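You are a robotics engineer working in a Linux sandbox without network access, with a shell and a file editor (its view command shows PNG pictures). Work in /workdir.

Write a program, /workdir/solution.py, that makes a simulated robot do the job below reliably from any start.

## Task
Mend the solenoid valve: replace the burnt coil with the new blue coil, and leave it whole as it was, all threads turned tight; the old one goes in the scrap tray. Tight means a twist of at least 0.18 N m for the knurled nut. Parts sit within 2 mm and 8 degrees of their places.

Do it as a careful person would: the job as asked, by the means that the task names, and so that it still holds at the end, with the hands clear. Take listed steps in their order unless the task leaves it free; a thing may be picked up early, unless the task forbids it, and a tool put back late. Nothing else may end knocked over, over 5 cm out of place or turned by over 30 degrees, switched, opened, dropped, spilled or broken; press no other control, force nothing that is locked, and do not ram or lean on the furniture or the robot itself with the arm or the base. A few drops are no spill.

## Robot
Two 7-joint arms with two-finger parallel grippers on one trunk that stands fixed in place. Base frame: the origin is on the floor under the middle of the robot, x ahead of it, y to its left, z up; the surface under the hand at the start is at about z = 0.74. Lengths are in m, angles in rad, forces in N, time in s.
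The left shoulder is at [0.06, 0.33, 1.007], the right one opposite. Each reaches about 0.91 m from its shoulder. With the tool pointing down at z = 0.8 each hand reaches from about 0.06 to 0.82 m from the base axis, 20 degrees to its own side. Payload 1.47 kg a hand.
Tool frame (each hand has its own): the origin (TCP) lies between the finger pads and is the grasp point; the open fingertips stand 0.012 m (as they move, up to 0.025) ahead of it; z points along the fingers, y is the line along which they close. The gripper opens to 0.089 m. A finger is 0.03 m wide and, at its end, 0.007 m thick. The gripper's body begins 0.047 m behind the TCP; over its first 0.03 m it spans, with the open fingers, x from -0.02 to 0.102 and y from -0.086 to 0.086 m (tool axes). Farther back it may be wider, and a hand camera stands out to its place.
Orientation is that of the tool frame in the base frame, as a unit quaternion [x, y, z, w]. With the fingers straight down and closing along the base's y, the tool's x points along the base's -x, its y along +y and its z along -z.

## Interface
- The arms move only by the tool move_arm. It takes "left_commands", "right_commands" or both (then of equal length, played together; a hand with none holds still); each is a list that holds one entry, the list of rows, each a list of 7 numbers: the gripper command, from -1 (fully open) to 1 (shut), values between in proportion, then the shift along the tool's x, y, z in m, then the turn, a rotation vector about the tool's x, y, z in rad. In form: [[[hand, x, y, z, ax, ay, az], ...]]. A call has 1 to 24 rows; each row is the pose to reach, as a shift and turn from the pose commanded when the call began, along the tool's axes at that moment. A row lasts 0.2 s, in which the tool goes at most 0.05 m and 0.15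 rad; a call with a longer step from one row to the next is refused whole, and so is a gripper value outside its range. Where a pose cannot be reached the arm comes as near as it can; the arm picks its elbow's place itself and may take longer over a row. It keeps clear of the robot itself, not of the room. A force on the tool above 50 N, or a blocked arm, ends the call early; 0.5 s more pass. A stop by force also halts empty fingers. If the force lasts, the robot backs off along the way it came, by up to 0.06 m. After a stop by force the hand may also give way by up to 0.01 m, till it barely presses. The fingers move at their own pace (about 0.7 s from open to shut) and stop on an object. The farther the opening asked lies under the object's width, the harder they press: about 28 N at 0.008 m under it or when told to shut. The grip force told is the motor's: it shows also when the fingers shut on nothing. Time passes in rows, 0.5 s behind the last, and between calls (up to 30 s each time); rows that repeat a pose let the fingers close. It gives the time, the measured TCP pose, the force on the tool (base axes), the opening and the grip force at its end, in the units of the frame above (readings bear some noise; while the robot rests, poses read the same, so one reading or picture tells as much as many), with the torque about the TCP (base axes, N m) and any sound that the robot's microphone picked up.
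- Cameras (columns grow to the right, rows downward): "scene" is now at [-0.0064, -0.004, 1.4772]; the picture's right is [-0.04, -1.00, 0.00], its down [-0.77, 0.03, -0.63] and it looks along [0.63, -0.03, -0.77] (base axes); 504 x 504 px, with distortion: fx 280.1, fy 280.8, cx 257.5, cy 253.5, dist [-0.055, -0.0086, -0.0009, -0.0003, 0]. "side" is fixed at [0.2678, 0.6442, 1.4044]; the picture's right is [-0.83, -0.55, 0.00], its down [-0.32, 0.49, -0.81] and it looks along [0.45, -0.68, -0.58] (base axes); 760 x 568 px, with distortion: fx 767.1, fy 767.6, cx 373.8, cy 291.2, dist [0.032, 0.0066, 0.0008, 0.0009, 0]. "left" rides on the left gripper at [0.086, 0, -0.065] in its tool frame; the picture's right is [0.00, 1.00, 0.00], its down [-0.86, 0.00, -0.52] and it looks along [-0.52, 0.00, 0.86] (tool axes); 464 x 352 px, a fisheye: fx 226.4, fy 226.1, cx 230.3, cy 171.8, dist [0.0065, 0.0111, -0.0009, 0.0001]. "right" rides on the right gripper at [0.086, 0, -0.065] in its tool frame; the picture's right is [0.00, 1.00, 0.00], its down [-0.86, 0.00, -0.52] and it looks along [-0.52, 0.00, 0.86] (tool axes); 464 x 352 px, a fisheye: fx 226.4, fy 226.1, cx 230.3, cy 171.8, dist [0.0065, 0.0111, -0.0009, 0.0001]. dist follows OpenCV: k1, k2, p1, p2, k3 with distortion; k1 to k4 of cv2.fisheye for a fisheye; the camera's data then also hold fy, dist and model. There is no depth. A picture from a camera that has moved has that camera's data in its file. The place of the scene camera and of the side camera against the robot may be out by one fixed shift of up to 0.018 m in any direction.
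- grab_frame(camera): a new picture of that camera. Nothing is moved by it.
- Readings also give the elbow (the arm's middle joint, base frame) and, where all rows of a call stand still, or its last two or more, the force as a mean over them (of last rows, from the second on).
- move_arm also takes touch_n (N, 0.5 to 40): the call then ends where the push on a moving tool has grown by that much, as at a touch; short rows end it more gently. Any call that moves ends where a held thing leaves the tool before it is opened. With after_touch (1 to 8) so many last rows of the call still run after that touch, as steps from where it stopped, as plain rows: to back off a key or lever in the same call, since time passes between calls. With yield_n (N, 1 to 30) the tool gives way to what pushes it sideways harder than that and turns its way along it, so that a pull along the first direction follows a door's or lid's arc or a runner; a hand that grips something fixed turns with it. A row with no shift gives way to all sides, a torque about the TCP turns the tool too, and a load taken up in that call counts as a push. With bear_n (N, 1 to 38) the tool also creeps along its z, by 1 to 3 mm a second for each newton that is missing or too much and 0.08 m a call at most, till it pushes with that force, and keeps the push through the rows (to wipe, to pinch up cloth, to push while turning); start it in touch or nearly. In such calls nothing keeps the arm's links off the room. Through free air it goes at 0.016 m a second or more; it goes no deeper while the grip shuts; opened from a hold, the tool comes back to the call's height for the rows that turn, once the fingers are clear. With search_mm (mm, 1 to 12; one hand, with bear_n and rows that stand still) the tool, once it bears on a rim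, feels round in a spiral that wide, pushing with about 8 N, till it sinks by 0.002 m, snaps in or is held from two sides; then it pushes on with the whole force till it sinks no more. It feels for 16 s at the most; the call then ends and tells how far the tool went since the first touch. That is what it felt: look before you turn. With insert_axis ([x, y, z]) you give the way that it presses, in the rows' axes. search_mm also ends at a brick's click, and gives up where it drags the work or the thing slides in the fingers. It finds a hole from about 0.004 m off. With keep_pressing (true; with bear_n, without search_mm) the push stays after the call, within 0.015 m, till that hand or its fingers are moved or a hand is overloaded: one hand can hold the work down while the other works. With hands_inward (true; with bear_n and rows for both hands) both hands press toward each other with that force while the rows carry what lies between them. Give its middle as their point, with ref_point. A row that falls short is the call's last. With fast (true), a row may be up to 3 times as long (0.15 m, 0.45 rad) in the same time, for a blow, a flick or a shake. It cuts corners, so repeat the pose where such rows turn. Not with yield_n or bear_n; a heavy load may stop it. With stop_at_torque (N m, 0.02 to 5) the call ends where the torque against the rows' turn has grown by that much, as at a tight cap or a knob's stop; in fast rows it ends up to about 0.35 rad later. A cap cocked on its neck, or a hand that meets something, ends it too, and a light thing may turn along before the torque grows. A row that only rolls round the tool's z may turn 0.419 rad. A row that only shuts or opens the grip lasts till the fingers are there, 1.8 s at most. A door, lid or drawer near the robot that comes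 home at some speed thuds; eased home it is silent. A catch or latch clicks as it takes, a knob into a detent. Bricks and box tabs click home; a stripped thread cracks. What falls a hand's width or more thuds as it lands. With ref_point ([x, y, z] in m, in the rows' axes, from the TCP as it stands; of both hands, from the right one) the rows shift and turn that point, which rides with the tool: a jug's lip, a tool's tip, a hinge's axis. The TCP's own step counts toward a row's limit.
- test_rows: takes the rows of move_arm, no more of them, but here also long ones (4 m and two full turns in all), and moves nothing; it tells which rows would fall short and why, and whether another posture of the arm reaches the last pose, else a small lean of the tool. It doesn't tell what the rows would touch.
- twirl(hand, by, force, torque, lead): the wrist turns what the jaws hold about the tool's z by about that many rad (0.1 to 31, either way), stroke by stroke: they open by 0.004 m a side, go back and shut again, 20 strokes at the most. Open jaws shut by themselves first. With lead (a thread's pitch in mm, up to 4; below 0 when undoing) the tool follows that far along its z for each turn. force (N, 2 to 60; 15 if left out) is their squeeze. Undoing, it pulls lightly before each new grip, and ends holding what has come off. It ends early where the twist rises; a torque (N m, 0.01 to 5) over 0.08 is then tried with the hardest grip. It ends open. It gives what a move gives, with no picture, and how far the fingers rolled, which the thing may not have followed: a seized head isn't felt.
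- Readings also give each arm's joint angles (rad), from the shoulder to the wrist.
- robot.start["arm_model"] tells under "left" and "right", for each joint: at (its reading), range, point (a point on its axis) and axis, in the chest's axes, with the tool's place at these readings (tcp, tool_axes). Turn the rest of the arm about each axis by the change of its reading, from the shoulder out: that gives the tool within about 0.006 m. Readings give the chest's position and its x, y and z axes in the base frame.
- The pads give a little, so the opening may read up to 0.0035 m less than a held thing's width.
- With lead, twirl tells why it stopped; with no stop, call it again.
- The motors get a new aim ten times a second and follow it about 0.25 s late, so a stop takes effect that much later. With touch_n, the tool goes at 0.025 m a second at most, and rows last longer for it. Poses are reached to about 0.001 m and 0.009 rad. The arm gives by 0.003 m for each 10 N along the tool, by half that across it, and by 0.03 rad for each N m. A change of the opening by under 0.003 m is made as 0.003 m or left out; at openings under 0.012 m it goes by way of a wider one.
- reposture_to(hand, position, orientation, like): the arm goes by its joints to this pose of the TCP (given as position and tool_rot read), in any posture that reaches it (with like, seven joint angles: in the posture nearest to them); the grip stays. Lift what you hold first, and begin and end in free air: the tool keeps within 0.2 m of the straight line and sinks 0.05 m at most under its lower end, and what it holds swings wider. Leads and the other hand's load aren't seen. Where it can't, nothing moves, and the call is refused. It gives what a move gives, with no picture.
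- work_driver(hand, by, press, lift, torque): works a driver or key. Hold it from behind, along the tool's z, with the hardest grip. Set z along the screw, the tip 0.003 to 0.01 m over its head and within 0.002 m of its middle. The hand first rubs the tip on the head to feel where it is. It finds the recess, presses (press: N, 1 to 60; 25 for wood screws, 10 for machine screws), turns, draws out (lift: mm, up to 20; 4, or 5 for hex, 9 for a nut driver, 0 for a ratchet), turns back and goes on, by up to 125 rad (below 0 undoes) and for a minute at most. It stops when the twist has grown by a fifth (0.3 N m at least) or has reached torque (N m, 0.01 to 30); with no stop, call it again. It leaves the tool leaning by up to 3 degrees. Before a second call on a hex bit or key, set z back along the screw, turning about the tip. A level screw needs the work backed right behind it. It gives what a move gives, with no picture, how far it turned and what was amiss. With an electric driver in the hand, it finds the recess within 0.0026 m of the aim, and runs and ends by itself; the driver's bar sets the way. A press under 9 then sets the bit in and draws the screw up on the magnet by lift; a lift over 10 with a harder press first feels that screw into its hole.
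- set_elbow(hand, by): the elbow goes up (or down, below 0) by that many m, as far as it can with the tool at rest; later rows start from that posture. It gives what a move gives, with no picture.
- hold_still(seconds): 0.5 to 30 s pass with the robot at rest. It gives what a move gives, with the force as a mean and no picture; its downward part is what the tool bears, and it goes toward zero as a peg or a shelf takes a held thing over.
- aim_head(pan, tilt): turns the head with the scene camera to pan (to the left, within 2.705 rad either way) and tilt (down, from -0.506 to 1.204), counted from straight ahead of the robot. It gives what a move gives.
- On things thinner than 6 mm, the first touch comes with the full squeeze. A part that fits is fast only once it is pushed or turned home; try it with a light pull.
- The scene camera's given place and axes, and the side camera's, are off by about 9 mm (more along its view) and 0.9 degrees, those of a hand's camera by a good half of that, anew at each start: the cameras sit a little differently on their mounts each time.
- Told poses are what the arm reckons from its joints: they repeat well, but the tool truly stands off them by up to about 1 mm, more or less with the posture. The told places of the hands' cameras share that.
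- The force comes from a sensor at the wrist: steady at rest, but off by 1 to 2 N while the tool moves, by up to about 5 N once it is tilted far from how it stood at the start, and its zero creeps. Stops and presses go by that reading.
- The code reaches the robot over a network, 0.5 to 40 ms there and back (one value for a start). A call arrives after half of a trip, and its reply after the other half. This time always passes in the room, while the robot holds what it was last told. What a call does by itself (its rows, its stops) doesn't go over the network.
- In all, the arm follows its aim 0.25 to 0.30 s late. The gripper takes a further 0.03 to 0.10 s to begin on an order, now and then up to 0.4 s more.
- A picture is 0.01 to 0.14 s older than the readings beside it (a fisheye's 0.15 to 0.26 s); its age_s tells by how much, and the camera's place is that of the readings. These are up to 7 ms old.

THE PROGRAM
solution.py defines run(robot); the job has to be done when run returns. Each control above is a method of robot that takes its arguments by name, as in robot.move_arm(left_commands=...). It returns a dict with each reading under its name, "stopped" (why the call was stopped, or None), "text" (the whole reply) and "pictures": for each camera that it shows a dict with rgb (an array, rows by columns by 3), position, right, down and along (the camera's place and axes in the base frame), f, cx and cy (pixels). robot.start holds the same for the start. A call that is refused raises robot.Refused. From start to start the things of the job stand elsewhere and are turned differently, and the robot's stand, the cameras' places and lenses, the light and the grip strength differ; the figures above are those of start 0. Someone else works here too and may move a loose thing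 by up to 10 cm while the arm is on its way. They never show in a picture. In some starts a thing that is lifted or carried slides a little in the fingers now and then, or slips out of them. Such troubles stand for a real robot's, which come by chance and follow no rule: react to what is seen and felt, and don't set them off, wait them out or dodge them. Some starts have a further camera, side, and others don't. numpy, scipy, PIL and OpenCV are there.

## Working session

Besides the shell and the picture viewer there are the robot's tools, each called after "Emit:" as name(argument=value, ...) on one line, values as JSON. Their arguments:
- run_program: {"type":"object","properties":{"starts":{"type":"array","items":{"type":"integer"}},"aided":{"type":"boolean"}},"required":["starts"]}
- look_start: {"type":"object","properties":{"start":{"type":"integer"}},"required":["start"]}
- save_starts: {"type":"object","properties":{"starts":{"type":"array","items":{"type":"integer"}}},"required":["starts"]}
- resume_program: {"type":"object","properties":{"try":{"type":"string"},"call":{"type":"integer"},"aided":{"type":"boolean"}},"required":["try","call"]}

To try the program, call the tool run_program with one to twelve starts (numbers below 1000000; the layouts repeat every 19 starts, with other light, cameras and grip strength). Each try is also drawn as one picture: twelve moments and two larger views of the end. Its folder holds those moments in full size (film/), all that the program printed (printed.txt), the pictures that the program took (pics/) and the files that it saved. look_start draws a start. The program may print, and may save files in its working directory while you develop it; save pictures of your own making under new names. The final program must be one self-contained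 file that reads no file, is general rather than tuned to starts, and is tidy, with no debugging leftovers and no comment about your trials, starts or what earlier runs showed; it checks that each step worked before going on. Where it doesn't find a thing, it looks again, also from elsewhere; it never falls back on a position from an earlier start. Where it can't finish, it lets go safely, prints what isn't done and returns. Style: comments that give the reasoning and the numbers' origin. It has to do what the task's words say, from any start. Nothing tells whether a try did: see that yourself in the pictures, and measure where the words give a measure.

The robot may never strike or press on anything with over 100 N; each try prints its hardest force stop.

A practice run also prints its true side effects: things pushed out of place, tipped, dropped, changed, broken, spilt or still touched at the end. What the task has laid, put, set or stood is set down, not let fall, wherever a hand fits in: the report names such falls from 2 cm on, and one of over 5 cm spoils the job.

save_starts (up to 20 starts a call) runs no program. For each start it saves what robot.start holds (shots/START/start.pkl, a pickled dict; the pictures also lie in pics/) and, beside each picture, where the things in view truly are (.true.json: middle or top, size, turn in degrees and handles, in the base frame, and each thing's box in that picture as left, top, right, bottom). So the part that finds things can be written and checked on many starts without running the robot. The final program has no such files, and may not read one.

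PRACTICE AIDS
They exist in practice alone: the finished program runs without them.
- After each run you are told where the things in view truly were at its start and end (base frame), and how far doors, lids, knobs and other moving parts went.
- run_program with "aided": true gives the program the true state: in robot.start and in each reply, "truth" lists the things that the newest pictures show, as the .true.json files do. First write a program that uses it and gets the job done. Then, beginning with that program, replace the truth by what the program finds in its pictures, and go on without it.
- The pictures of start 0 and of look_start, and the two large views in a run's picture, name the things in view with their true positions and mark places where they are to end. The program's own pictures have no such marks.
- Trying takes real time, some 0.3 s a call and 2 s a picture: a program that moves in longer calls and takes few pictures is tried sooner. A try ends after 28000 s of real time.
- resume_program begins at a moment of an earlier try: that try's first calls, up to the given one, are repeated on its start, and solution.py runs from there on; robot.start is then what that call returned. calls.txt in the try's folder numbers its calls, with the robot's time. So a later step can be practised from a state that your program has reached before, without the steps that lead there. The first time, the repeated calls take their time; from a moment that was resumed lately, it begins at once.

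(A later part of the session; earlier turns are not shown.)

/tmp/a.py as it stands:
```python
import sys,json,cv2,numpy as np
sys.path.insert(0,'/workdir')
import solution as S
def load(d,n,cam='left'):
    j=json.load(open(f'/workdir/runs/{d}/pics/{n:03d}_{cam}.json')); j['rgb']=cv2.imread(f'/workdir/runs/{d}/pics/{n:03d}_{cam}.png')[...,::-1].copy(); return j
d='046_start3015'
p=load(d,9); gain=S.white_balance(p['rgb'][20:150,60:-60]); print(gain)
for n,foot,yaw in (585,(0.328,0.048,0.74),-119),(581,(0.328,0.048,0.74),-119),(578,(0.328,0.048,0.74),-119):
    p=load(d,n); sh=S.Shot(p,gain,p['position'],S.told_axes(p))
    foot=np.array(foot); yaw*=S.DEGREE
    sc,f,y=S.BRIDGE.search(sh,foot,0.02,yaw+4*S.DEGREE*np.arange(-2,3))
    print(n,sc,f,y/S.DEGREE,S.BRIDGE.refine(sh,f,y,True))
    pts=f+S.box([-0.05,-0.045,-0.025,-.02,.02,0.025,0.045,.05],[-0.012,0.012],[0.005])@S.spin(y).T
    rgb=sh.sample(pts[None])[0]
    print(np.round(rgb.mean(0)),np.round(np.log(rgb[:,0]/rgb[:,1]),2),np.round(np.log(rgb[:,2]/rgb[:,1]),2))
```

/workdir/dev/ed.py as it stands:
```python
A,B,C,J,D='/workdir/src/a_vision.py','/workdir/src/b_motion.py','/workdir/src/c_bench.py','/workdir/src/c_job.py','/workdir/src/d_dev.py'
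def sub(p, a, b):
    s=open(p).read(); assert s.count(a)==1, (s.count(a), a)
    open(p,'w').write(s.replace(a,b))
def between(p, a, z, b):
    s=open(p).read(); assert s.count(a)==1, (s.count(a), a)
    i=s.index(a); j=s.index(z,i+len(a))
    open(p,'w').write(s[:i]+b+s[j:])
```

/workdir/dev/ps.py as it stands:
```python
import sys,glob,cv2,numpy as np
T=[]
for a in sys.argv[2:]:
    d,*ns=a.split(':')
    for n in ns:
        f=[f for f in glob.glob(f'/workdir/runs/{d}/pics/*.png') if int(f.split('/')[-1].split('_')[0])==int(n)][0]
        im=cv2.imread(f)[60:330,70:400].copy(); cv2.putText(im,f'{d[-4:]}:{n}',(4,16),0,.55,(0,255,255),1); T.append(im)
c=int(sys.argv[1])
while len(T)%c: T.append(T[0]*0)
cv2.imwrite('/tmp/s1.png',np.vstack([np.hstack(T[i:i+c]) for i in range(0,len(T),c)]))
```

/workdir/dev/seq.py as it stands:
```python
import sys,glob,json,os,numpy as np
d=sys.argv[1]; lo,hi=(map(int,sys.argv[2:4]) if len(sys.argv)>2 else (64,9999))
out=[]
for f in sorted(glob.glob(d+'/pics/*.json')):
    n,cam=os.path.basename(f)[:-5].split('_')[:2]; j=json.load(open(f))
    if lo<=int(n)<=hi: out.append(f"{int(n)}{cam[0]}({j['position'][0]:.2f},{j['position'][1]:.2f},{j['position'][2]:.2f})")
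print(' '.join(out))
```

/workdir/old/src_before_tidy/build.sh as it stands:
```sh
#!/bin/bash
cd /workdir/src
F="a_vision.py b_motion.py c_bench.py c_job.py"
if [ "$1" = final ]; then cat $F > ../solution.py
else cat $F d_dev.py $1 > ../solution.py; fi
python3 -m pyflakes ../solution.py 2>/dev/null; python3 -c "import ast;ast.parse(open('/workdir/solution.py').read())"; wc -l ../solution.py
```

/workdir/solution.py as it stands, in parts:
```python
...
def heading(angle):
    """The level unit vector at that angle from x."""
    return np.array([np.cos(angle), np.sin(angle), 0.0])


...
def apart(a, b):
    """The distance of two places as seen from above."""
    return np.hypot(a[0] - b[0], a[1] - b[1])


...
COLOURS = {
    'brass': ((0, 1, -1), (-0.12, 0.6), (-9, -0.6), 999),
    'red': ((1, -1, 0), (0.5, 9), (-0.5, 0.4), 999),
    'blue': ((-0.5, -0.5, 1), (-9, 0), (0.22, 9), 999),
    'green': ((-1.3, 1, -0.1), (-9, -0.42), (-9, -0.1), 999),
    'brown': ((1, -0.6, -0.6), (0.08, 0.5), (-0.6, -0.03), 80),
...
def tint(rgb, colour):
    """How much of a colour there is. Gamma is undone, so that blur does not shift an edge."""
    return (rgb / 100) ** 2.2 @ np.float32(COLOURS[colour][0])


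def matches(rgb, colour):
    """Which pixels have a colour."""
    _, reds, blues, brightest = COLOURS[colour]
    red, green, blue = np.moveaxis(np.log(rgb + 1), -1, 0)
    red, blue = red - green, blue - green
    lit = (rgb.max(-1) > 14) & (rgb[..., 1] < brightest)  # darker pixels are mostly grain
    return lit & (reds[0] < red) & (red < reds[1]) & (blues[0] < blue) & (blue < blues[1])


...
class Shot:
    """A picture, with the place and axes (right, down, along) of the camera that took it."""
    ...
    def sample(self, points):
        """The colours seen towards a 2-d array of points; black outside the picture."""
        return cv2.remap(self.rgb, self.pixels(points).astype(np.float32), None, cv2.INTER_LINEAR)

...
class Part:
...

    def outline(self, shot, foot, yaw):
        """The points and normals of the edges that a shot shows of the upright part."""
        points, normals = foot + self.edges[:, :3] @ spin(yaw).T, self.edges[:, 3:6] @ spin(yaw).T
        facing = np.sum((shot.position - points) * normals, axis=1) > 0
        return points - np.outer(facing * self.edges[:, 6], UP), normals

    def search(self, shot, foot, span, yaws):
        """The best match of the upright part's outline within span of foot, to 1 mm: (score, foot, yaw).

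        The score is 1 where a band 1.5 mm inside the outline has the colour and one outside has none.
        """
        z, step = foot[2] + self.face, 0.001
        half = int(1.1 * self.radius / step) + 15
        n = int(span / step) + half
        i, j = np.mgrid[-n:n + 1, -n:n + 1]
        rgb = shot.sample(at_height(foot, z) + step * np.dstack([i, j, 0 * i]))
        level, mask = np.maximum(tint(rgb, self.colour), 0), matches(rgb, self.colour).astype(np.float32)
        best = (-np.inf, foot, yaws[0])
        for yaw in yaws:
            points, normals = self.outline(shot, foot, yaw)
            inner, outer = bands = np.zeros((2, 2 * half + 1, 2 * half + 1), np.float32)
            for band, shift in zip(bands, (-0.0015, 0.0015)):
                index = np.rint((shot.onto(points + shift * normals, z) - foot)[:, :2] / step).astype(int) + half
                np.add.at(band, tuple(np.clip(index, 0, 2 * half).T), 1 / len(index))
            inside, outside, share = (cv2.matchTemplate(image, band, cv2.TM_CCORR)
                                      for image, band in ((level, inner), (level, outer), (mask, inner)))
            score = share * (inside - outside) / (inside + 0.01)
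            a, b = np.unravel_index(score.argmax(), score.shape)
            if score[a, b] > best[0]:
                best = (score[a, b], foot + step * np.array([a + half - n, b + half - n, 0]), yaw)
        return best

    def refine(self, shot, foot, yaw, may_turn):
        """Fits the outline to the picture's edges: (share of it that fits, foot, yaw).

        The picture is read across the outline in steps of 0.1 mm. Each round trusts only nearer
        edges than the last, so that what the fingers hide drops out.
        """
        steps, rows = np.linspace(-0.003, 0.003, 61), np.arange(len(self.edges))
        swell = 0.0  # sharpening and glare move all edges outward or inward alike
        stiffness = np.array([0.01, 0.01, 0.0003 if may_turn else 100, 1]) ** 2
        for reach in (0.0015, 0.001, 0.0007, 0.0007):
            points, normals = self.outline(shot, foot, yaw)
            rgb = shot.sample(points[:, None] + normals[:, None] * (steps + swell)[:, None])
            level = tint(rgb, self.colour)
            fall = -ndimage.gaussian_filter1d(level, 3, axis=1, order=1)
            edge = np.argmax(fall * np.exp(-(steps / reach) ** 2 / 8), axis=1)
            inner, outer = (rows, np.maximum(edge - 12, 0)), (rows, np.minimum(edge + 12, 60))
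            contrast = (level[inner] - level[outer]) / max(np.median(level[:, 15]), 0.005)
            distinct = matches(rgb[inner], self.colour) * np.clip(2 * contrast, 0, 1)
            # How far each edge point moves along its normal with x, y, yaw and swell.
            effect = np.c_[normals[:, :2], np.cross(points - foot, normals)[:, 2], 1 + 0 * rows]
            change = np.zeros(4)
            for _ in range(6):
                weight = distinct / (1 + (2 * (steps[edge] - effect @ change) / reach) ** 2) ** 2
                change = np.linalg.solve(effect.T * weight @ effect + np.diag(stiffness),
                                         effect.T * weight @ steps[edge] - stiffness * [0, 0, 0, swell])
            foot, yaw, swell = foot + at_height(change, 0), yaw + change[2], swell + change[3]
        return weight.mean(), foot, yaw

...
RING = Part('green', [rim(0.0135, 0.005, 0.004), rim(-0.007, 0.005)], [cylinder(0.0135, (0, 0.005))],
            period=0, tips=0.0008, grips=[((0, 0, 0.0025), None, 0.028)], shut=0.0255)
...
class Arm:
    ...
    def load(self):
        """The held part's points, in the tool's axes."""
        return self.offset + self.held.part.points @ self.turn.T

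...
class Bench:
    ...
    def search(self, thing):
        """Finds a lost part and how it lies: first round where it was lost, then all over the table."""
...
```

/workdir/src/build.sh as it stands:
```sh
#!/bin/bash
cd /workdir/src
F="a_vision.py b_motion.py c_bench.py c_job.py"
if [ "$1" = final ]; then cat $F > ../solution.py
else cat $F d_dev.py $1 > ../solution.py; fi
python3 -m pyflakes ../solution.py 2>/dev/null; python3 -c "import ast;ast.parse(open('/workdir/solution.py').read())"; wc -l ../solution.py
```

```bash
cd /workdir; for s in 3014 3018 3019 3021 3013; do echo $s; python3 dev/seq.py runs/046_start$s 380 640 | cut -c1-900; done
```

```text
3014
429l(0.44,-0.04,1.02) 432l(0.65,0.13,0.97) 436l(0.65,0.06,0.89) 444r(0.45,0.00,1.02) 449l(0.59,0.08,1.02) 452l(0.73,0.05,1.02) 455l(0.77,0.19,1.02) 458l(0.64,0.25,1.02) 461l(0.68,0.16,0.93) 464l(0.79,0.10,0.93) 468l(0.74,-0.03,0.93) 471l(0.61,0.00,0.93) 474l(0.69,0.03,0.96) 478l(0.64,-0.00,0.89) 491l(0.64,-0.00,0.85) 496l(0.52,0.06,0.97) 505l(0.52,0.06,0.92) 508l(0.43,0.26,0.96) 512l(0.44,0.20,0.85) 525l(0.44,0.20,0.83) 530l(0.55,0.04,0.95) 540l(0.55,0.04,0.93) 543l(0.42,0.41,0.96) 547l(0.49,0.49,0.87) 561l(0.49,0.49,0.84) 565l(0.66,0.16,0.95) 575l(0.66,0.17,0.95) 578l(0.42,0.19,0.96) 582l(0.40,0.13,0.86) 596l(0.40,0.13,0.83) 600l(0.63,0.06,0.94) 614l(0.58,0.04,0.96)
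3018
426l(0.61,-0.12,1.02) 429l(0.65,0.03,0.97) 433l(0.70,0.13,0.89) 447l(0.70,0.13,0.85) 452l(0.62,0.11,0.97) 463l(0.62,0.11,0.92) 467l(0.53,0.30,0.97) 471l(0.54,0.23,0.85) 484l(0.54,0.23,0.83) 488l(0.65,0.10,0.95) 499l(0.65,0.10,0.93) 502l(0.44,0.33,0.97) 506l(0.53,0.37,0.87) 519l(0.53,0.37,0.84) 523l(0.76,0.22,0.95) 533l(0.76,0.22,0.96) 536l(0.51,0.22,0.96) 540l(0.48,0.17,0.87) 553l(0.49,0.17,0.83) 558l(0.73,0.11,0.95) 573l(0.68,0.09,0.96)
3019
429l(0.45,-0.09,1.02) 433l(0.63,-0.01,0.96) 437l(0.58,-0.05,0.89) 444r(0.46,-0.05,1.02) 449l(0.55,-0.03,1.02) 452l(0.68,-0.08,1.02) 456l(0.75,0.04,1.02) 459l(0.63,0.12,1.02) 462l(0.66,0.17,0.93) 465l(0.78,0.10,0.93) 468l(0.72,-0.03,0.93) 471l(0.59,0.01,0.93) 474l(0.67,0.04,0.96) 478l(0.66,-0.02,0.89) 488l(0.66,-0.02,0.85) 492l(0.58,-0.01,0.97) 502l(0.58,-0.01,0.92) 505l(0.43,0.22,0.96) 510l(0.41,0.17,0.85) 523l(0.41,0.17,0.83) 527l(0.53,0.00,0.94) 537l(0.53,0.01,0.93) 541l(0.31,0.03,0.96) 545l(0.40,0.02,0.87) 558l(0.40,0.01,0.84) 562l(0.66,0.12,0.95) 574l(0.66,0.12,0.95) 577l(0.42,0.16,0.96) 581l(0.37,0.11,0.86) 594l(0.38,0.11,0.83) 598l(0.63,0.01,0.95) 614l(0.57,-0.01,0.96)
3021
431l(0.59,-0.10,1.02) 434l(0.71,0.06,0.97) 438l(0.79,0.04,0.89) 446r(0.60,-0.05,1.03) 451l(0.62,0.03,1.02) 454l(0.73,0.00,1.03) 457l(0.78,0.14,1.02) 460l(0.68,0.19,1.02) 463l(0.68,0.24,0.94) 466l(0.81,0.19,0.94) 470l(0.77,0.05,0.94) 473l(0.63,0.07,0.93) 476l(0.70,0.12,0.97) 480l(0.80,0.14,0.89) 493l(0.80,0.14,0.85) 498l(0.60,-0.00,0.97) 511l(0.59,-0.00,0.92) 514l(0.47,0.04,0.97) 518l(0.44,-0.01,0.85) 532l(0.44,-0.01,0.83) 536l(0.58,0.00,0.94) 546l(0.58,0.00,0.93) 549l(0.46,0.28,0.96) 553l(0.55,0.33,0.87) 567l(0.55,0.33,0.84) 571l(0.71,0.11,0.95) 581l(0.71,0.11,0.95) 584l(0.47,0.15,0.96) 588l(0.45,0.09,0.86) 599l(0.45,0.09,0.83) 603l(0.68,0.01,0.95) 618l(0.63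,-0.01,0.96)
3013
425l(0.41,-0.02,0.96) 431r(0.36,0.06,0.89) 445r(0.36,0.06,0.85) 453r(0.57,-0.14,1.03) 458l(0.51,-0.03,0.96) 464l(0.54,0.08,0.89) 477l(0.54,0.08,0.85) 482l(0.61,0.03,0.97) 493l(0.61,0.03,0.93) 496l(0.50,0.08,0.96) 500l(0.48,0.02,0.85) 513l(0.48,0.02,0.83) 523r(0.57,-0.14,1.03) 528l(0.48,0.04,1.02) 531l(0.61,-0.00,1.02) 534l(0.67,0.12,1.03) 537l(0.55,0.20,1.02) 540l(0.53,0.20,0.94) 544l(0.64,0.13,0.94) 547l(0.59,0.00,0.94) 550l(0.45,0.05,0.94) 553l(0.52,0.08,0.97) 557l(0.50,0.02,0.85) 567l(0.50,0.02,0.83) 571l(0.65,-0.00,0.95) 582l(0.66,-0.00,0.93) 585l(0.51,0.26,0.96) 589l(0.61,0.31,0.87) 602l(0.60,0.31,0.84) 606l(0.76,0.11,0.95) 617l(0.77,0.12,0.95) 620l(0.52,0.14,0.96) 624l(0.50,0.09,0.86) 636l(0.50,0.09,0.83)
```

```bash
cd /workdir; python3 dev/ps.py 3 046_start3014:436 046_start3019:437 046_start3021:438; sed -n 248,262p src/c_job.py; python3 dev/seq.py runs/046_start3018 570 2000|cut -c1-800;  sed -n 110,163p src/d_dev.py; ls runs/045_start2030; du -sh runs/04[2-5]* | head
```

```text
        if thing.seated:
            thing.stand(at_height(seat, seen.foot[2]), yaw)
            thing.lost = False
        return thing.seated

    def recover(self, thing):
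        """Sees to it that a lost part stands on the table again, unless it is where it belongs."""
        self.find_tray(self.nearest(self.tray[0]))  # it may have been moved, and a part may lie against it
        for _ in range(6):
            self.search(thing)
            arm = self.nearest(thing.foot)
            over_seat = thing.upright and apart(thing.foot, self.seat(arm, thing)[0]) < 0.005
            if thing is self.old_coil and self.in_tray(thing):
                thing.lost = False
            elif thing.upright and thing.foot[2] < self.table + 0.005:
573l(0.68,0.09,0.96) 671l(0.47,0.16,0.97) 675l(0.45,0.11,0.87) 682r(0.61,-0.06,1.02) 688l(0.38,0.13,1.02) 691l(0.52,0.10,1.03) 694l(0.57,0.23,1.02) 697l(0.44,0.29,1.03) 700l(0.36,0.33,0.92) 703l(0.48,0.27,0.92) 706l(0.44,0.14,0.92) 709l(0.30,0.16,0.92) 712l(0.37,0.21,0.96) 716l(0.32,0.17,0.87) 730l(0.32,0.17,0.83) 734l(0.73,0.18,0.95) 749l(0.68,0.16,0.96) 846l(0.68,0.09,0.96) 884l(0.68,0.17,0.96)
        return call
_T = open('torque.txt', 'w', buffering=1)
_attempt = Job.attempt
def _a(self, step):
    robot = self.robot
    _state['step'] = _state.get('step', -1) + 1
    if hasattr(self, 'new_coil') and not any(a.held for a in self.arms):
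        def plain(o):
            if isinstance(o, (Arm, Thing)): return (type(o).__name__, id(o), {k: plain(v) for k, v in o.__dict__.items() if k not in ('reading', 'robot')})
            if isinstance(o, Part): return ('Part', [k for k, v in globals().items() if v is o][0])
            if isinstance(o, list): return [plain(x) for x in o]
            if isinstance(o, np.ndarray) and o.size > 1000 and o.dtype == float: return o.astype(np.float16)
            return o
        pickle.dump(dict(step=_state['step'], state={k: plain(v) for k, v in self.__dict__.items() if k != 'robot'}), open(f"state_{_state['n']}.pkl", 'wb'))
    _log('STEP', _state['step'], 'at call', _state['n'])
    return _attempt(self, step)
Job.attempt = _a
def _load(path):
    saved, made = pickle.load(open(path, 'rb')), {}
    def full(o):
        if isinstance(o, list): return [full(x) for x in o]
        if isinstance(o, np.ndarray) and o.dtype == np.float16: return o.astype(float)
        if isinstance(o, tuple) and isinstance(o[0], str):
            if o[0] == 'Part': return globals()[o[1]]
            if o[1] not in made:
                made[o[1]] = x = object.__new__(globals()[o[0]]); x.__dict__.update({k: full(v) for k, v in o[2].items()})
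            return made[o[1]]
        return o
    return saved['step'], {k: full(v) for k, v in saved['state'].items()}
def _resume(path, last=99, extra=None):
    step, state = _load(path)
    def init(self, robot):
        self.__dict__.update(state)
        self.robot = robot
        reading = robot.hold_still(seconds=0.5)
        for a in self.arms: a.robot, a.reading = robot, reading; a.rebase()
    Job.__init__ = init
    steps = Job.steps
    Job.steps = lambda self: (extra(self) if extra else []) + steps(self)[step:last + 1]
    _state['step'] = step - 1
_tighten = Job.tighten
def _t(self, nut):
    def ny():
        self.robot.grab_frame(camera='scene'); t = _true(nut); return t and t[1] / DEGREE
    a = ny(); _tighten(self, nut); b = ny()
    _log('TIGHT turned', a is not None and b is not None and round(wrap((a - b) * DEGREE) / DEGREE))
Job.tighten = _t
_run = run
def run(robot):
    try: _run(_Proxy(robot))
    except Exception:
        _log(traceback.format_exc()); raise
    finally:
        pickle.dump(_shots, open('shots.pkl', 'wb')); pickle.dump(_poses, open('poses.pkl', 'wb'))
calls.txt
dev.txt
film
film.png
pics
poses.pkl
printed.txt
shots.pkl
solution.py
state_199.pkl
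state_325.pkl
state_342.pkl
state_359.pkl
state_379.pkl
state_414.pkl
state_448.pkl
state_482.pkl
state_605.pkl
state_64.pkl
state_67.pkl
state_71.pkl
state_733.pkl
state_773.pkl
state_806.pkl
state_856.pkl
torque.txt
58M	runs/042_start3002
55M	runs/042_start3003
43M	runs/042_start3004
58M	runs/042_start3008
47M	runs/043_start2026
47M	runs/043_start2027
48M	runs/043_start2028
15M	runs/044_start2028
16M	runs/044_start2029
48M	runs/045_start2030
```

View /tmp/s1.png

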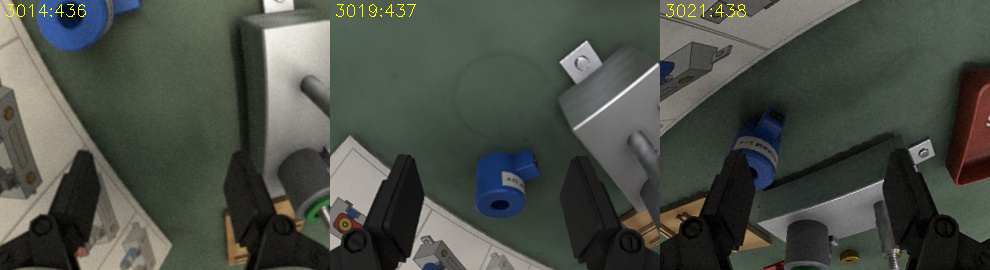

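```bash
cd /workdir; cat > dev/colours.py <<'E'
import sys,glob,pickle,numpy as np,collections
sys.path.insert(0,'/workdir')
import solution as S
PARTS={'brass':S.NUT,'red':S.BRIDGE,'blue':S.NEW_COIL,'green':S.RING,'brown':S.OLD_COIL}
rows=[]
for f in sorted(glob.glob('/workdir/runs/*/shots.pkl')):
    try: L=pickle.load(open(f,'rb'))
    except Exception as e: continue
    done=set()
    for s in L:
        if not s['result'] or (s['n'],s['colour']) in done or 'tell_sides' in s['by'] or 'quality' in s['by']: continue
        done.add((s['n'],s['colour']))
        part=PARTS[s['colour']]
        sh=S.Shot(s['lens'],np.float32(s['gain']),s['position'],s['axes'])
        foot,yaw=s['result']
        pts,nrm=part.outline(sh,foot,yaw)
        rgb=sh.sample((pts-0.0017*nrm)[None])[0]
        keep=rgb.max(-1)>0.6*np.percentile(rgb.max(-1),75)
        l=np.log(rgb[keep]+1)
        rows.append((f.split('/')[-2],s['n'],s['colour'],s['by'][0],np.median(l[:,0]-l[:,1]),np.median(l[:,2]-l[:,1]),np.median(rgb[keep][:,1]),S.matches(rgb,s['colour']).mean()))
pickle.dump(rows,open('/tmp/colours.pkl','wb'))
for c in PARTS:
    R=[r for r in rows if r[2]==c]; A=np.array([r[4:] for r in R])
    print(c,len(R),len({r[0] for r in R}))
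    for k,n in enumerate(['r/g','b/g','g','share']): print('  ',n,np.round(np.percentile(A[:,k],[0,1,5,50,95,99,100]),2))
E
timeout 550 python3 dev/colours.py
```

```text
brass 859 75
   r/g [-0.01  0.04  0.14  0.23  0.26  0.27  0.39]
   b/g [-1.48 -1.37 -1.3  -1.16 -0.84 -0.76 -0.64]
   g [ 42.07  50.4   57.07  79.37 198.93 217.83 241.09]
   share [0.6  0.75 1.   1.   1.   1.   1.  ]
red 349 55
   r/g [0.32 0.49 0.54 0.67 0.96 1.01 1.02]
   b/g [-0.12 -0.1  -0.08 -0.02 -0.    0.02  0.04]
   g [ 30.74  32.96  38.29  61.52  86.41  93.3  136.17]
   share [0.38 0.51 0.63 0.92 1.   1.   1.  ]
blue 501 72
   r/g [-0.72 -0.63 -0.59 -0.45 -0.24 -0.17 -0.13]
   b/g [0.33 0.36 0.46 0.62 0.7  0.72 0.75]
   g [ 28.2   33.74  40.85  69.65 106.62 117.34 142.01]
   share [0.56 0.78 0.86 0.98 1.   1.   1.  ]
green 365 53
   r/g [-1.07 -1.01 -0.86 -0.74 -0.57 -0.55 -0.5 ]
   b/g [-0.66 -0.63 -0.58 -0.5  -0.39 -0.37 -0.31]
   g [ 26.63  37.9   46.8   81.88 138.42 153.49 165.96]
   share [0.78 0.8  0.83 1.   1.   1.   1.  ]
brown 56 18
   r/g [0.19 0.19 0.2  0.27 0.3  0.31 0.32]
   b/g [-0.31 -0.31 -0.27 -0.23 -0.19 -0.18 -0.17]
   g [29.82 30.61 32.06 53.99 70.35 76.83 77.36]
   share [0.56 0.64 0.76 0.95 0.99 1.   1.  ]
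```

```bash
cd /workdir; cat > /tmp/e.py <<'E'
from ed import *
sub(A,'''def matches(rgb, colour):
    """Which pixels have a colour."""
    _, reds, blues, brightest = COLOURS[colour]
    red, green, blue = np.moveaxis(np.log(rgb + 1), -1, 0)
    red, blue = red - green, blue - green
''','''def matches(rgb, colour, strength=1.0):
    """Which pixels have a colour, at that share of its full strength."""
    _, reds, blues, brightest = COLOURS[colour]
    red, green, blue = np.moveaxis(np.log(rgb + 1), -1, 0)
    red, blue = (red - green) / strength, (blue - green) / strength
''')
sub(A,'''    def outline(self, shot, foot, yaw):''','''    def shows_in(self, rgb):
        """Which pixels may be the part's. Glare pales a glossy face to 0.4 of its colour's strength;
        rubber is dull, and the ring that pale would look like the table."""
        return matches(rgb, self.colour) | matches(rgb, self.colour, 1.0 if self is RING else 0.4)

    def outline(self, shot, foot, yaw):''')
sub(A,"np.maximum(tint(rgb, self.colour), 0), matches(rgb, self.colour).astype(np.float32)","np.maximum(tint(rgb, self.colour), 0), self.shows_in(rgb).astype(np.float32)")
sub(A,"distinct = matches(rgb[inner], self.colour) *","distinct = self.shows_in(rgb[inner]) *")
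E
PYTHONPATH=dev python3 /tmp/e.py; src/build.sh final; python3 /tmp/a.py | grep -A0 "^5"; cp old/final_046.py /tmp/S0.py; nproc
cat > dev/regress.py <<'E'
import sys,glob,pickle,numpy as np
from multiprocessing import Pool
sys.path[:0]=['/workdir','/tmp']
import solution as N, S0 as O
import cv2; cv2.setNumThreads(1)
def parts(S): return {'brass':S.NUT,'red':S.BRIDGE,'blue':S.NEW_COIL,'green':S.RING,'brown':S.OLD_COIL}
def raw(S,s,foot,yaw,span,swing=0.0):
    p=parts(S)[s['colour']]; sh=S.Shot(s['lens'],np.float32(s['gain']),s['position'],s['axes'])
    count=int(min(swing,p.period/2)/(4*S.DEGREE))
    sc,f,y=p.search(sh,foot,span,yaw+4*S.DEGREE*np.arange(-count,count+1))
    share,f,y=p.refine(sh,f,y,count>0)
    return sc,share,f,y
def one(f):
    out=[]; rng=np.random.default_rng(0)
    try: L=pickle.load(open(f,'rb'))
    except Exception: return out
    done=set()
    for s in L:
        if s['colour']=='green' or 'quality' in s['by'] or 'tell_sides' in s['by'] or len(s['args'])<3: continue
        if s['result'] and (s['n'],s['colour']) in done: continue
        done.add((s['n'],s['colour']))
        a=s['args']
        out.append((f.split('/')[-2],s['n'],s['colour'],s['by'][0],'real',bool(s['result']),raw(O,s,*a),raw(N,s,*a)))
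        if s['result']:
            b=(s['result'][0]+rng.uniform(.04,.1)*N.heading(rng.uniform(0,7)),a[1],0.008,0.17)
            out.append((f.split('/')[-2],s['n'],s['colour'],s['by'][0],'off',False,raw(O,s,*b),raw(N,s,*b)))
    return out
if __name__=='__main__':
    with Pool(4) as P: R=sum(P.map(one,sorted(glob.glob('/workdir/runs/0[34]*/shots.pkl')),1),[])
    pickle.dump(R,open('/tmp/regress.pkl','wb'))
    ok=lambda r:r[0]>.3 and r[1]>.2
    for c in 'brass red blue brown'.split():
        both=[r for r in R if r[2]==c and r[4]=='real' and ok(r[6]) and ok(r[7])]
        d=np.array([1000*N.apart(r[6][2],r[7][2]) for r in both])
        print(c,len(both),'shift mm',np.round(np.percentile(d,[50,90,99,100]),2),'min score old/new',np.round(np.percentile([r[6][0] for r in both],[0,1,5]),2),np.round(np.percentile([r[7][0] for r in both],[0,1,5]),2))
        for kind in 'real','off':
            K=[r for r in R if r[2]==c and r[4]==kind]
            print('  ',kind,len(K),'old ok',sum(ok(r[6]) for r in K),'new ok',sum(ok(r[7]) for r in K))
            for r in K:
                if ok(r[6])!=ok(r[7]): print('     ',*r[:4],np.round(r[6][:2],2),np.round(r[7][:2],2),np.round(r[7][2],3))
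E
timeout 570 python3 dev/regress.py
```

```text
1625 ../solution.py
585 0.84372044 [0.324 0.05  0.74 ] -119.0 (np.float64(0.4566183559677204), array([0.32299367, 0.04927842, 0.74      ]), np.float64(-2.0756906682101754))
--
581 0.9307573 [0.328 0.047 0.74 ] -119.0 (np.float64(0.5710984959594188), array([0.32764234, 0.04698993, 0.74      ]), np.float64(-2.0768547299225677))
--
578 0.89347714 [0.33  0.048 0.74 ] -119.0 (np.float64(0.5816152968185159), array([0.32977598, 0.04834479, 0.74      ]), np.float64(-2.0711772870977194))
2
brass 713 shift mm [0.   0.03 0.08 0.66] min score old/new [0.4  0.65 0.72] [0.45 0.66 0.73]
   real 892 old ok 713 new ok 737
      032_start0 932 brass fetch [0.05 0.  ] [0.33 0.28] [0.59  0.321 0.74 ]
      032_start0 1060 brass fetch [0.04 0.01] [0.36 0.24] [0.587 0.32  0.74 ]
      032_start0 1060 brass fetch [0.06 0.01] [0.36 0.28] [0.624 0.407 0.74 ]
      032_start1 608 brass fetch [0.05 0.01] [0.3  0.29] [0.637 0.372 0.741]
      036_start11 515 brass fetch [0.09 0.01] [0.36 0.2 ] [0.64 0.32 0.74]
      036_start11 640 brass fetch [0.06 0.  ] [0.33 0.25] [0.64  0.319 0.74 ]
      036_start15 618 brass fetch [0.05 0.  ] [0.3  0.31] [0.542 0.457 0.74 ]
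      036_start9 701 brass fetch [0.09 0.  ] [0.32 0.21] [0.634 0.37  0.74 ]
      038_start2008 997 brass fetch [0.06 0.  ] [0.32 0.33] [0.634 0.421 0.74 ]
      038_start2010 832 brass fetch [0.06 0.01] [0.32 0.29] [0.578 0.373 0.741]
      038_start2010 832 brass fetch [0.06 0.01] [0.32 0.26] [0.575 0.372 0.741]
      038_start2010 961 brass fetch [0.06 0.  ] [0.3  0.24] [0.588 0.372 0.741]
      038_start2011 841 brass fetch [0.09 0.01] [0.4  0.25] [0.639 0.42  0.74 ]
      038_start2013 927 brass fetch [0.03 0.  ] [0.34 0.32] [0.635 0.27  0.74 ]
      040_start2024 1055 brass fetch [0.07 0.  ] [0.3  0.25] [0.565 0.321 0.74 ]
      042_start3002 479 brass fetch [0.09 0.  ] [0.38 0.25] [0.642 0.41  0.742]
      042_start3003 529 brass fetch [0.07 0.  ] [0.36 0.22] [0.589 0.372 0.741]
      042_start3003 706 brass fetch [0.03 0.  ] [0.34 0.23] [0.59  0.37  0.741]
      043_start2026 526 brass fetch [0.08 0.  ] [0.34 0.24] [0.588 0.369 0.74 ]
      043_start2027 651 brass fetch [0.08 0.  ] [0.34 0.22] [0.633 0.508 0.74 ]
      045_start2030 485 brass fetch [0.06 0.  ] [0.31 0.24] [0.685 0.418 0.74 ]
      045_start2031 485 brass fetch [0.03 0.  ] [0.35 0.32] [0.619 0.32  0.74 ]
      045_start2033 518 brass fetch [0.05 0.  ] [0.42 0.24] [0.626 0.321 0.74 ]
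      045_start2034 698 brass fetch [0.1  0.01] [0.36 0.24] [0.634 0.369 0.74 ]
   off 711 old ok 2 new ok 2
red 293 shift mm [0.02 0.15 0.55 0.67] min score old/new [0.38 0.48 0.57] [0.74 0.75 0.8 ]
   real 298 old ok 293 new ok 295
      037_start2001 761 red fetch [0.29 0.26] [0.31 0.26] [0.537 0.207 0.74 ]
      038_start2014 1060 red bring [0.26 0.1 ] [0.89 0.63] [0.626 0.115 0.855]
   off 293 old ok 21 new ok 35
      032_start0 898 red fetch [0.13 0.15] [0.36 0.33] [0.39  0.011 0.741]
      032_start1 578 red take [0.3  0.32] [0.31 0.3 ] [0.4   0.029 0.741]
      036_start14 586 red install [0.28 0.28] [0.31 0.29] [0.576 0.043 0.827]
      036_start16 472 red bring [0.29 0.26] [0.35 0.28] [0.672 0.141 0.854]
      036_start17 569 red fetch [0.28 0.35] [0.31 0.35] [0.381 0.148 0.741]
      036_start17 600 red install [0.28 0.22] [0.31 0.23] [0.571 0.043 0.828]
      036_start7 541 red bring [0.26 0.32] [0.33 0.32] [0.579 0.092 0.855]
      037_start2000 677 red install [0.28 0.29] [0.3  0.29] [0.628 0.093 0.827]
      038_start2008 627 red shift [0.3  0.22] [0.33 0.22] [0.492 0.18  0.741]
      040_start2022 346 red fetch [0.2  0.15] [0.38 0.31] [0.448 0.18  0.74 ]
      040_start2024 803 red fetch [0.29 0.2 ] [0.32 0.2 ] [0.517 0.107 0.74 ]
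      042_start3002 466 red bring [0.29 0.28] [0.32 0.28] [0.619 0.045 0.857]
      042_start3003 526 red install [0.3  0.27] [0.32 0.27] [0.628 0.092 0.828]
      043_start2028 535 red fetch [0.29 0.29] [0.3  0.29] [0.34  0.01  0.741]
blue 362 shift mm [0.01 0.04 0.56 1.17] min score old/new [0.3  0.32 0.46] [0.31 0.33 0.48]
   real 400 old ok 362 new ok 364
      042_start3004 71 blue find_new_coil [0.3  0.66] [0.31 0.66] [ 0.695 -0.164  0.74 ]
      044_start2029 71 blue find_new_coil [0.29 0.21] [0.3  0.22] [ 0.596 -0.003  0.74 ]
   off 363 old ok 0 new ok 0
brown 47 shift mm [0.02 0.09 0.31 0.43] min score old/new [0.44 0.46 0.55] [0.47 0.47 0.56]
   real 73 old ok 47 new ok 47
   off 47 old ok 0 new ok 0
```

```bash
cd /workdir; cat > /tmp/b.py <<'E'
import pickle,numpy as np
R=pickle.load(open('/tmp/regress.pkl','rb'))
for c in 'brass blue brown red'.split():
    k=7 if c=='red' else 6
    K=sorted([r for r in R if r[2]==c and r[4]=='real' and r[k][0]>.3 and r[k][1]>.2],key=lambda r:r[k][0])
    print(c)
    for r in K[:14]: print('  ',*r[:4],np.round(r[k][:2],2),np.round(r[k][2],3))
K=sorted([r for r in R if r[2]=='red' and r[4]=='off'],key=lambda r:-r[7][0]); print([np.round(r[7][:2],2) for r in K[:12]])
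K=sorted([r for r in R if r[2]=='brass' and r[4]=='off'],key=lambda r:-r[6][0]); print([(r[:4],np.round(r[6][:2],2)) for r in K[:3]])
E
python3 /tmp/b.py; grep -h "^ *m green" runs/0[34]*/dev.txt | awk '{for(i=1;i<=NF;i++) if($i=="->") print $(i+1),$(i+2),$(i+3)}' | sort -n | awk '$1>0.15' | head -20 | tr '\n' ';'
```

```text
brass
   038_start2015 910 brass fetch [0.4  0.74] [0.564 0.232 0.741]
   042_start3004 652 brass bring [0.54 0.44] [0.676 0.054 0.854]
   038_start2015 1057 brass shift [0.59 0.31] [0.566 0.231 0.74 ]
   042_start3004 667 brass reach_for [0.6  0.51] [0.678 0.052 0.839]
   036_start17 766 brass reach_for [0.64 0.57] [0.577 0.151 0.84 ]
   042_start3004 801 brass reach_for [0.65 0.55] [0.677 0.051 0.832]
   032_start3 1072 brass fetch [0.65 0.52] [ 0.395 -0.035  0.74 ]
   043_start2026 691 brass reach_for [0.65 0.51] [0.577 0.201 0.839]
   032_start0 1458 brass reach_for [0.66 0.57] [0.627 0.151 0.839]
   036_start17 898 brass reach_for [0.66 0.71] [0.578 0.15  0.833]
   040_start2023 777 brass reach_for [0.67 0.64] [0.627 0.201 0.839]
   036_start14 756 brass reach_for [0.67 0.57] [0.577 0.151 0.839]
   036_start12 643 brass reach_for [0.68 0.57] [0.576 0.201 0.839]
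   042_start3004 641 brass bring [0.68 0.6 ] [0.677 0.052 0.855]
blue
   043_start2028 71 blue find_new_coil [0.3  0.61] [ 0.693 -0.042  0.741]
   045_start2032 71 blue find_new_coil [0.31 0.57] [0.716 0.052 0.74 ]
   032_start3 71 blue find_new_coil [0.31 0.5 ] [0.444 0.024 0.74 ]
   037_start2003 68 blue find_new_coil [0.31 0.23] [ 0.454 -0.102  0.74 ]
   042_start3004 408 blue bring [0.32 0.21] [ 0.678 -0.023  0.856]
   032_start6 70 blue find_new_coil [0.32 0.68] [0.758 0.161 0.74 ]
   038_start2011 71 blue find_new_coil [0.34 0.61] [0.658 0.057 0.74 ]
   032_start5 69 blue find_new_coil [0.35 0.6 ] [ 0.6   -0.002  0.74 ]
   039_start2019 71 blue find_new_coil [0.36 0.51] [ 0.599 -0.002  0.74 ]
   043_start2027 71 blue find_new_coil [0.37 0.61] [0.687 0.123 0.74 ]
   038_start2013 71 blue find_new_coil [0.4  0.65] [0.716 0.052 0.74 ]
   036_start16 69 blue find_new_coil [0.4  0.59] [0.658 0.056 0.74 ]
   042_start3004 418 blue install [0.41 0.3 ] [ 0.677 -0.022  0.78 ]
   042_start3002 71 blue find_new_coil [0.42 0.63] [0.713 0.087 0.742]
brown
   039_start2017 396 brown take [0.44 0.27] [ 0.401 -0.059  0.74 ]
   032_start4 857 brown fetch [0.47 0.28] [ 0.398 -0.051  0.74 ]
   039_start2019 409 brown fetch [0.55 0.36] [0.503 0.521 0.74 ]
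   037_start2004 460 brown take [0.57 0.38] [ 0.55  -0.091  0.74 ]
   045_start2034 402 brown fetch [0.61 0.41] [ 0.473 -0.03   0.74 ]
   039_start2018 406 brown fetch [0.61 0.41] [0.444 0.371 0.74 ]
   032_start4 845 brown take [0.61 0.42] [ 0.397 -0.052  0.74 ]
   036_start11 396 brown fetch [0.62 0.5 ] [0.423 0.002 0.74 ]
   038_start2015 587 brown fetch [0.62 0.42] [ 0.445 -0.002  0.74 ]
   037_start2004 421 brown fetch [0.63 0.43] [0.45  0.002 0.74 ]
   039_start2017 409 brown fetch [0.63 0.4 ] [ 0.402 -0.059  0.74 ]
   039_start2021 404 brown fetch [0.65 0.42] [0.44  0.391 0.74 ]
   032_start4 841 brown fetch [0.65 0.38] [ 0.398 -0.051  0.74 ]
   032_start3 914 brown fetch [0.66 0.29] [ 0.477 -0.08   0.74 ]
red
   037_start2001 761 red fetch [0.31 0.26] [0.537 0.207 0.74 ]
   038_start2008 723 red install [0.74 0.56] [0.627 0.216 0.827]
   045_start2031 473 red bring [0.74 0.34] [0.578 0.115 0.856]
   038_start2014 1070 red install [0.75 0.44] [0.627 0.115 0.827]
   038_start2011 829 red bring [0.75 0.4 ] [0.678 0.216 0.855]
   038_start2015 907 red install [0.76 0.45] [0.627 0.166 0.828]
   038_start2008 627 red shift [0.76 0.43] [0.508 0.25  0.741]
   032_start5 941 red install [0.78 0.5 ] [0.627 0.166 0.827]
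   036_start9 567 red install [0.78 0.46] [0.627 0.166 0.827]
   045_start2035 487 red install [0.79 0.54] [0.677 0.015 0.828]
   037_start2004 776 red install [0.79 0.49] [0.626 0.165 0.827]
   038_start2010 829 red install [0.79 0.65] [0.577 0.165 0.828]
   038_start2010 819 red bring [0.79 0.63] [0.578 0.165 0.854]
   036_start15 476 red bring [0.79 0.57] [0.576 0.164 0.854]
[array([0.68, 0.26]), array([0.46, 0.25]), array([0.44, 0.28]), array([0.44, 0.35]), array([0.44, 0.31]), array([0.43, 0.29]), array([0.41, 0.32]), array([0.4 , 0.28]), array([0.4 , 0.25]), array([0.4 , 0.31]), array([0.4 , 0.33]), array([0.39, 0.25])]
[(('036_start12', 483, 'brass', 'take'), array([0.85, 0.86])), (('045_start2033', 535, 'brass', 'fetch'), array([0.77, 0.62])), (('045_start2030', 489, 'brass', 'take'), array([0.28, 0.74]))]
0.18 0.18 None;0.18 0.19 None;0.18 0.21 None;0.18 0.24 None;0.19 0.20 None;0.19 0.26 None;0.19 0.28 None;0.19 0.28 None;0.20 0.18 None;0.20 0.25 None;0.20 0.26 None;0.21 0.21 None;0.21 0.22 None;0.21 0.23 None;0.21 0.25 None;0.21 0.26 None;0.22 0.22 None;0.22 0.23 None;0.22 0.23 None;0.22 0.24 None;
```

```bash
cd /workdir; grep -n "m blue" runs/042_start3004/dev.txt | cut -c1-140; python3 dev/seq.py runs/042_start3004 395 480; cat > /tmp/c.py <<'E'
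import pickle,cv2,numpy as np,sys
T=[]
for a in sys.argv[1:]:
    d,n=a.split(':')
    s=[s for s in pickle.load(open(f'/workdir/runs/{d}/shots.pkl','rb')) if s['n']==int(n)][0]
    im=np.ascontiguousarray(np.clip(s['lens']['rgb']*s['gain'],0,255).astype(np.uint8)[60:330,70:400,::-1]); cv2.putText(im,a,(4,16),0,.5,(0,255,255),1); T.append(im)
cv2.imwrite('/tmp/s1.png',np.hstack(T))
E
python3 /tmp/c.py 042_start3004:408 042_start3004:418 042_start3004:652 038_start2014:1060
```

```text
42:  m blue pic 71 at [ 0.6825 -0.1625  0.7402] -> 0.30 0.66 None
43:  m blue pic 71 at [ 0.6987 -0.1637  0.7402] -> 0.75 0.66 [-3.7 -0.6] -40
142:   m blue pic 385 at [ 0.6951 -0.1644  0.7402] -> 0.80 0.54 [ 0.5 -0.1] -0
143:   m blue pic 385 at [ 0.6987 -0.1637  0.7402] -> 0.80 0.54 [-3.2 -0.8] -0
149:    m blue pic 390 at [ 0.6956 -0.1645  0.7402] -> 0.74 0.62 [-0.5 -0.5] 0
154:   m blue pic 403 at [ 0.695 -0.165  0.74 ] -> 0.68 0.46 [-0.2  0.5] -1
161:  m blue pic 408 at [ 0.677  -0.0216  0.8555] -> 0.32 0.21 [ 1.1 -1.5] 0
162:  m blue pic 408 at [ 0.677  -0.0216  0.8571] -> 0.34 0.21 [-1.   0.7] 0
163:  m blue pic 408 at [ 0.677  -0.0216  0.8561] -> 0.33 0.22 [ 0.5 -0.3] 0
169:  m blue pic 418 at [ 0.6774 -0.0218  0.7802] -> 0.41 0.30 [-0.7 -0.3] 0
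428r(0.56,-0.22,1.02) 431r(0.69,-0.14,0.96) 437r(0.70,-0.25,0.89) 450r(0.70,-0.25,0.85) 455r(0.62,0.04,0.97) 466r(0.62,0.04,0.92) 469r(0.52,0.02,0.96) 473r(0.49,0.08,0.86)
```

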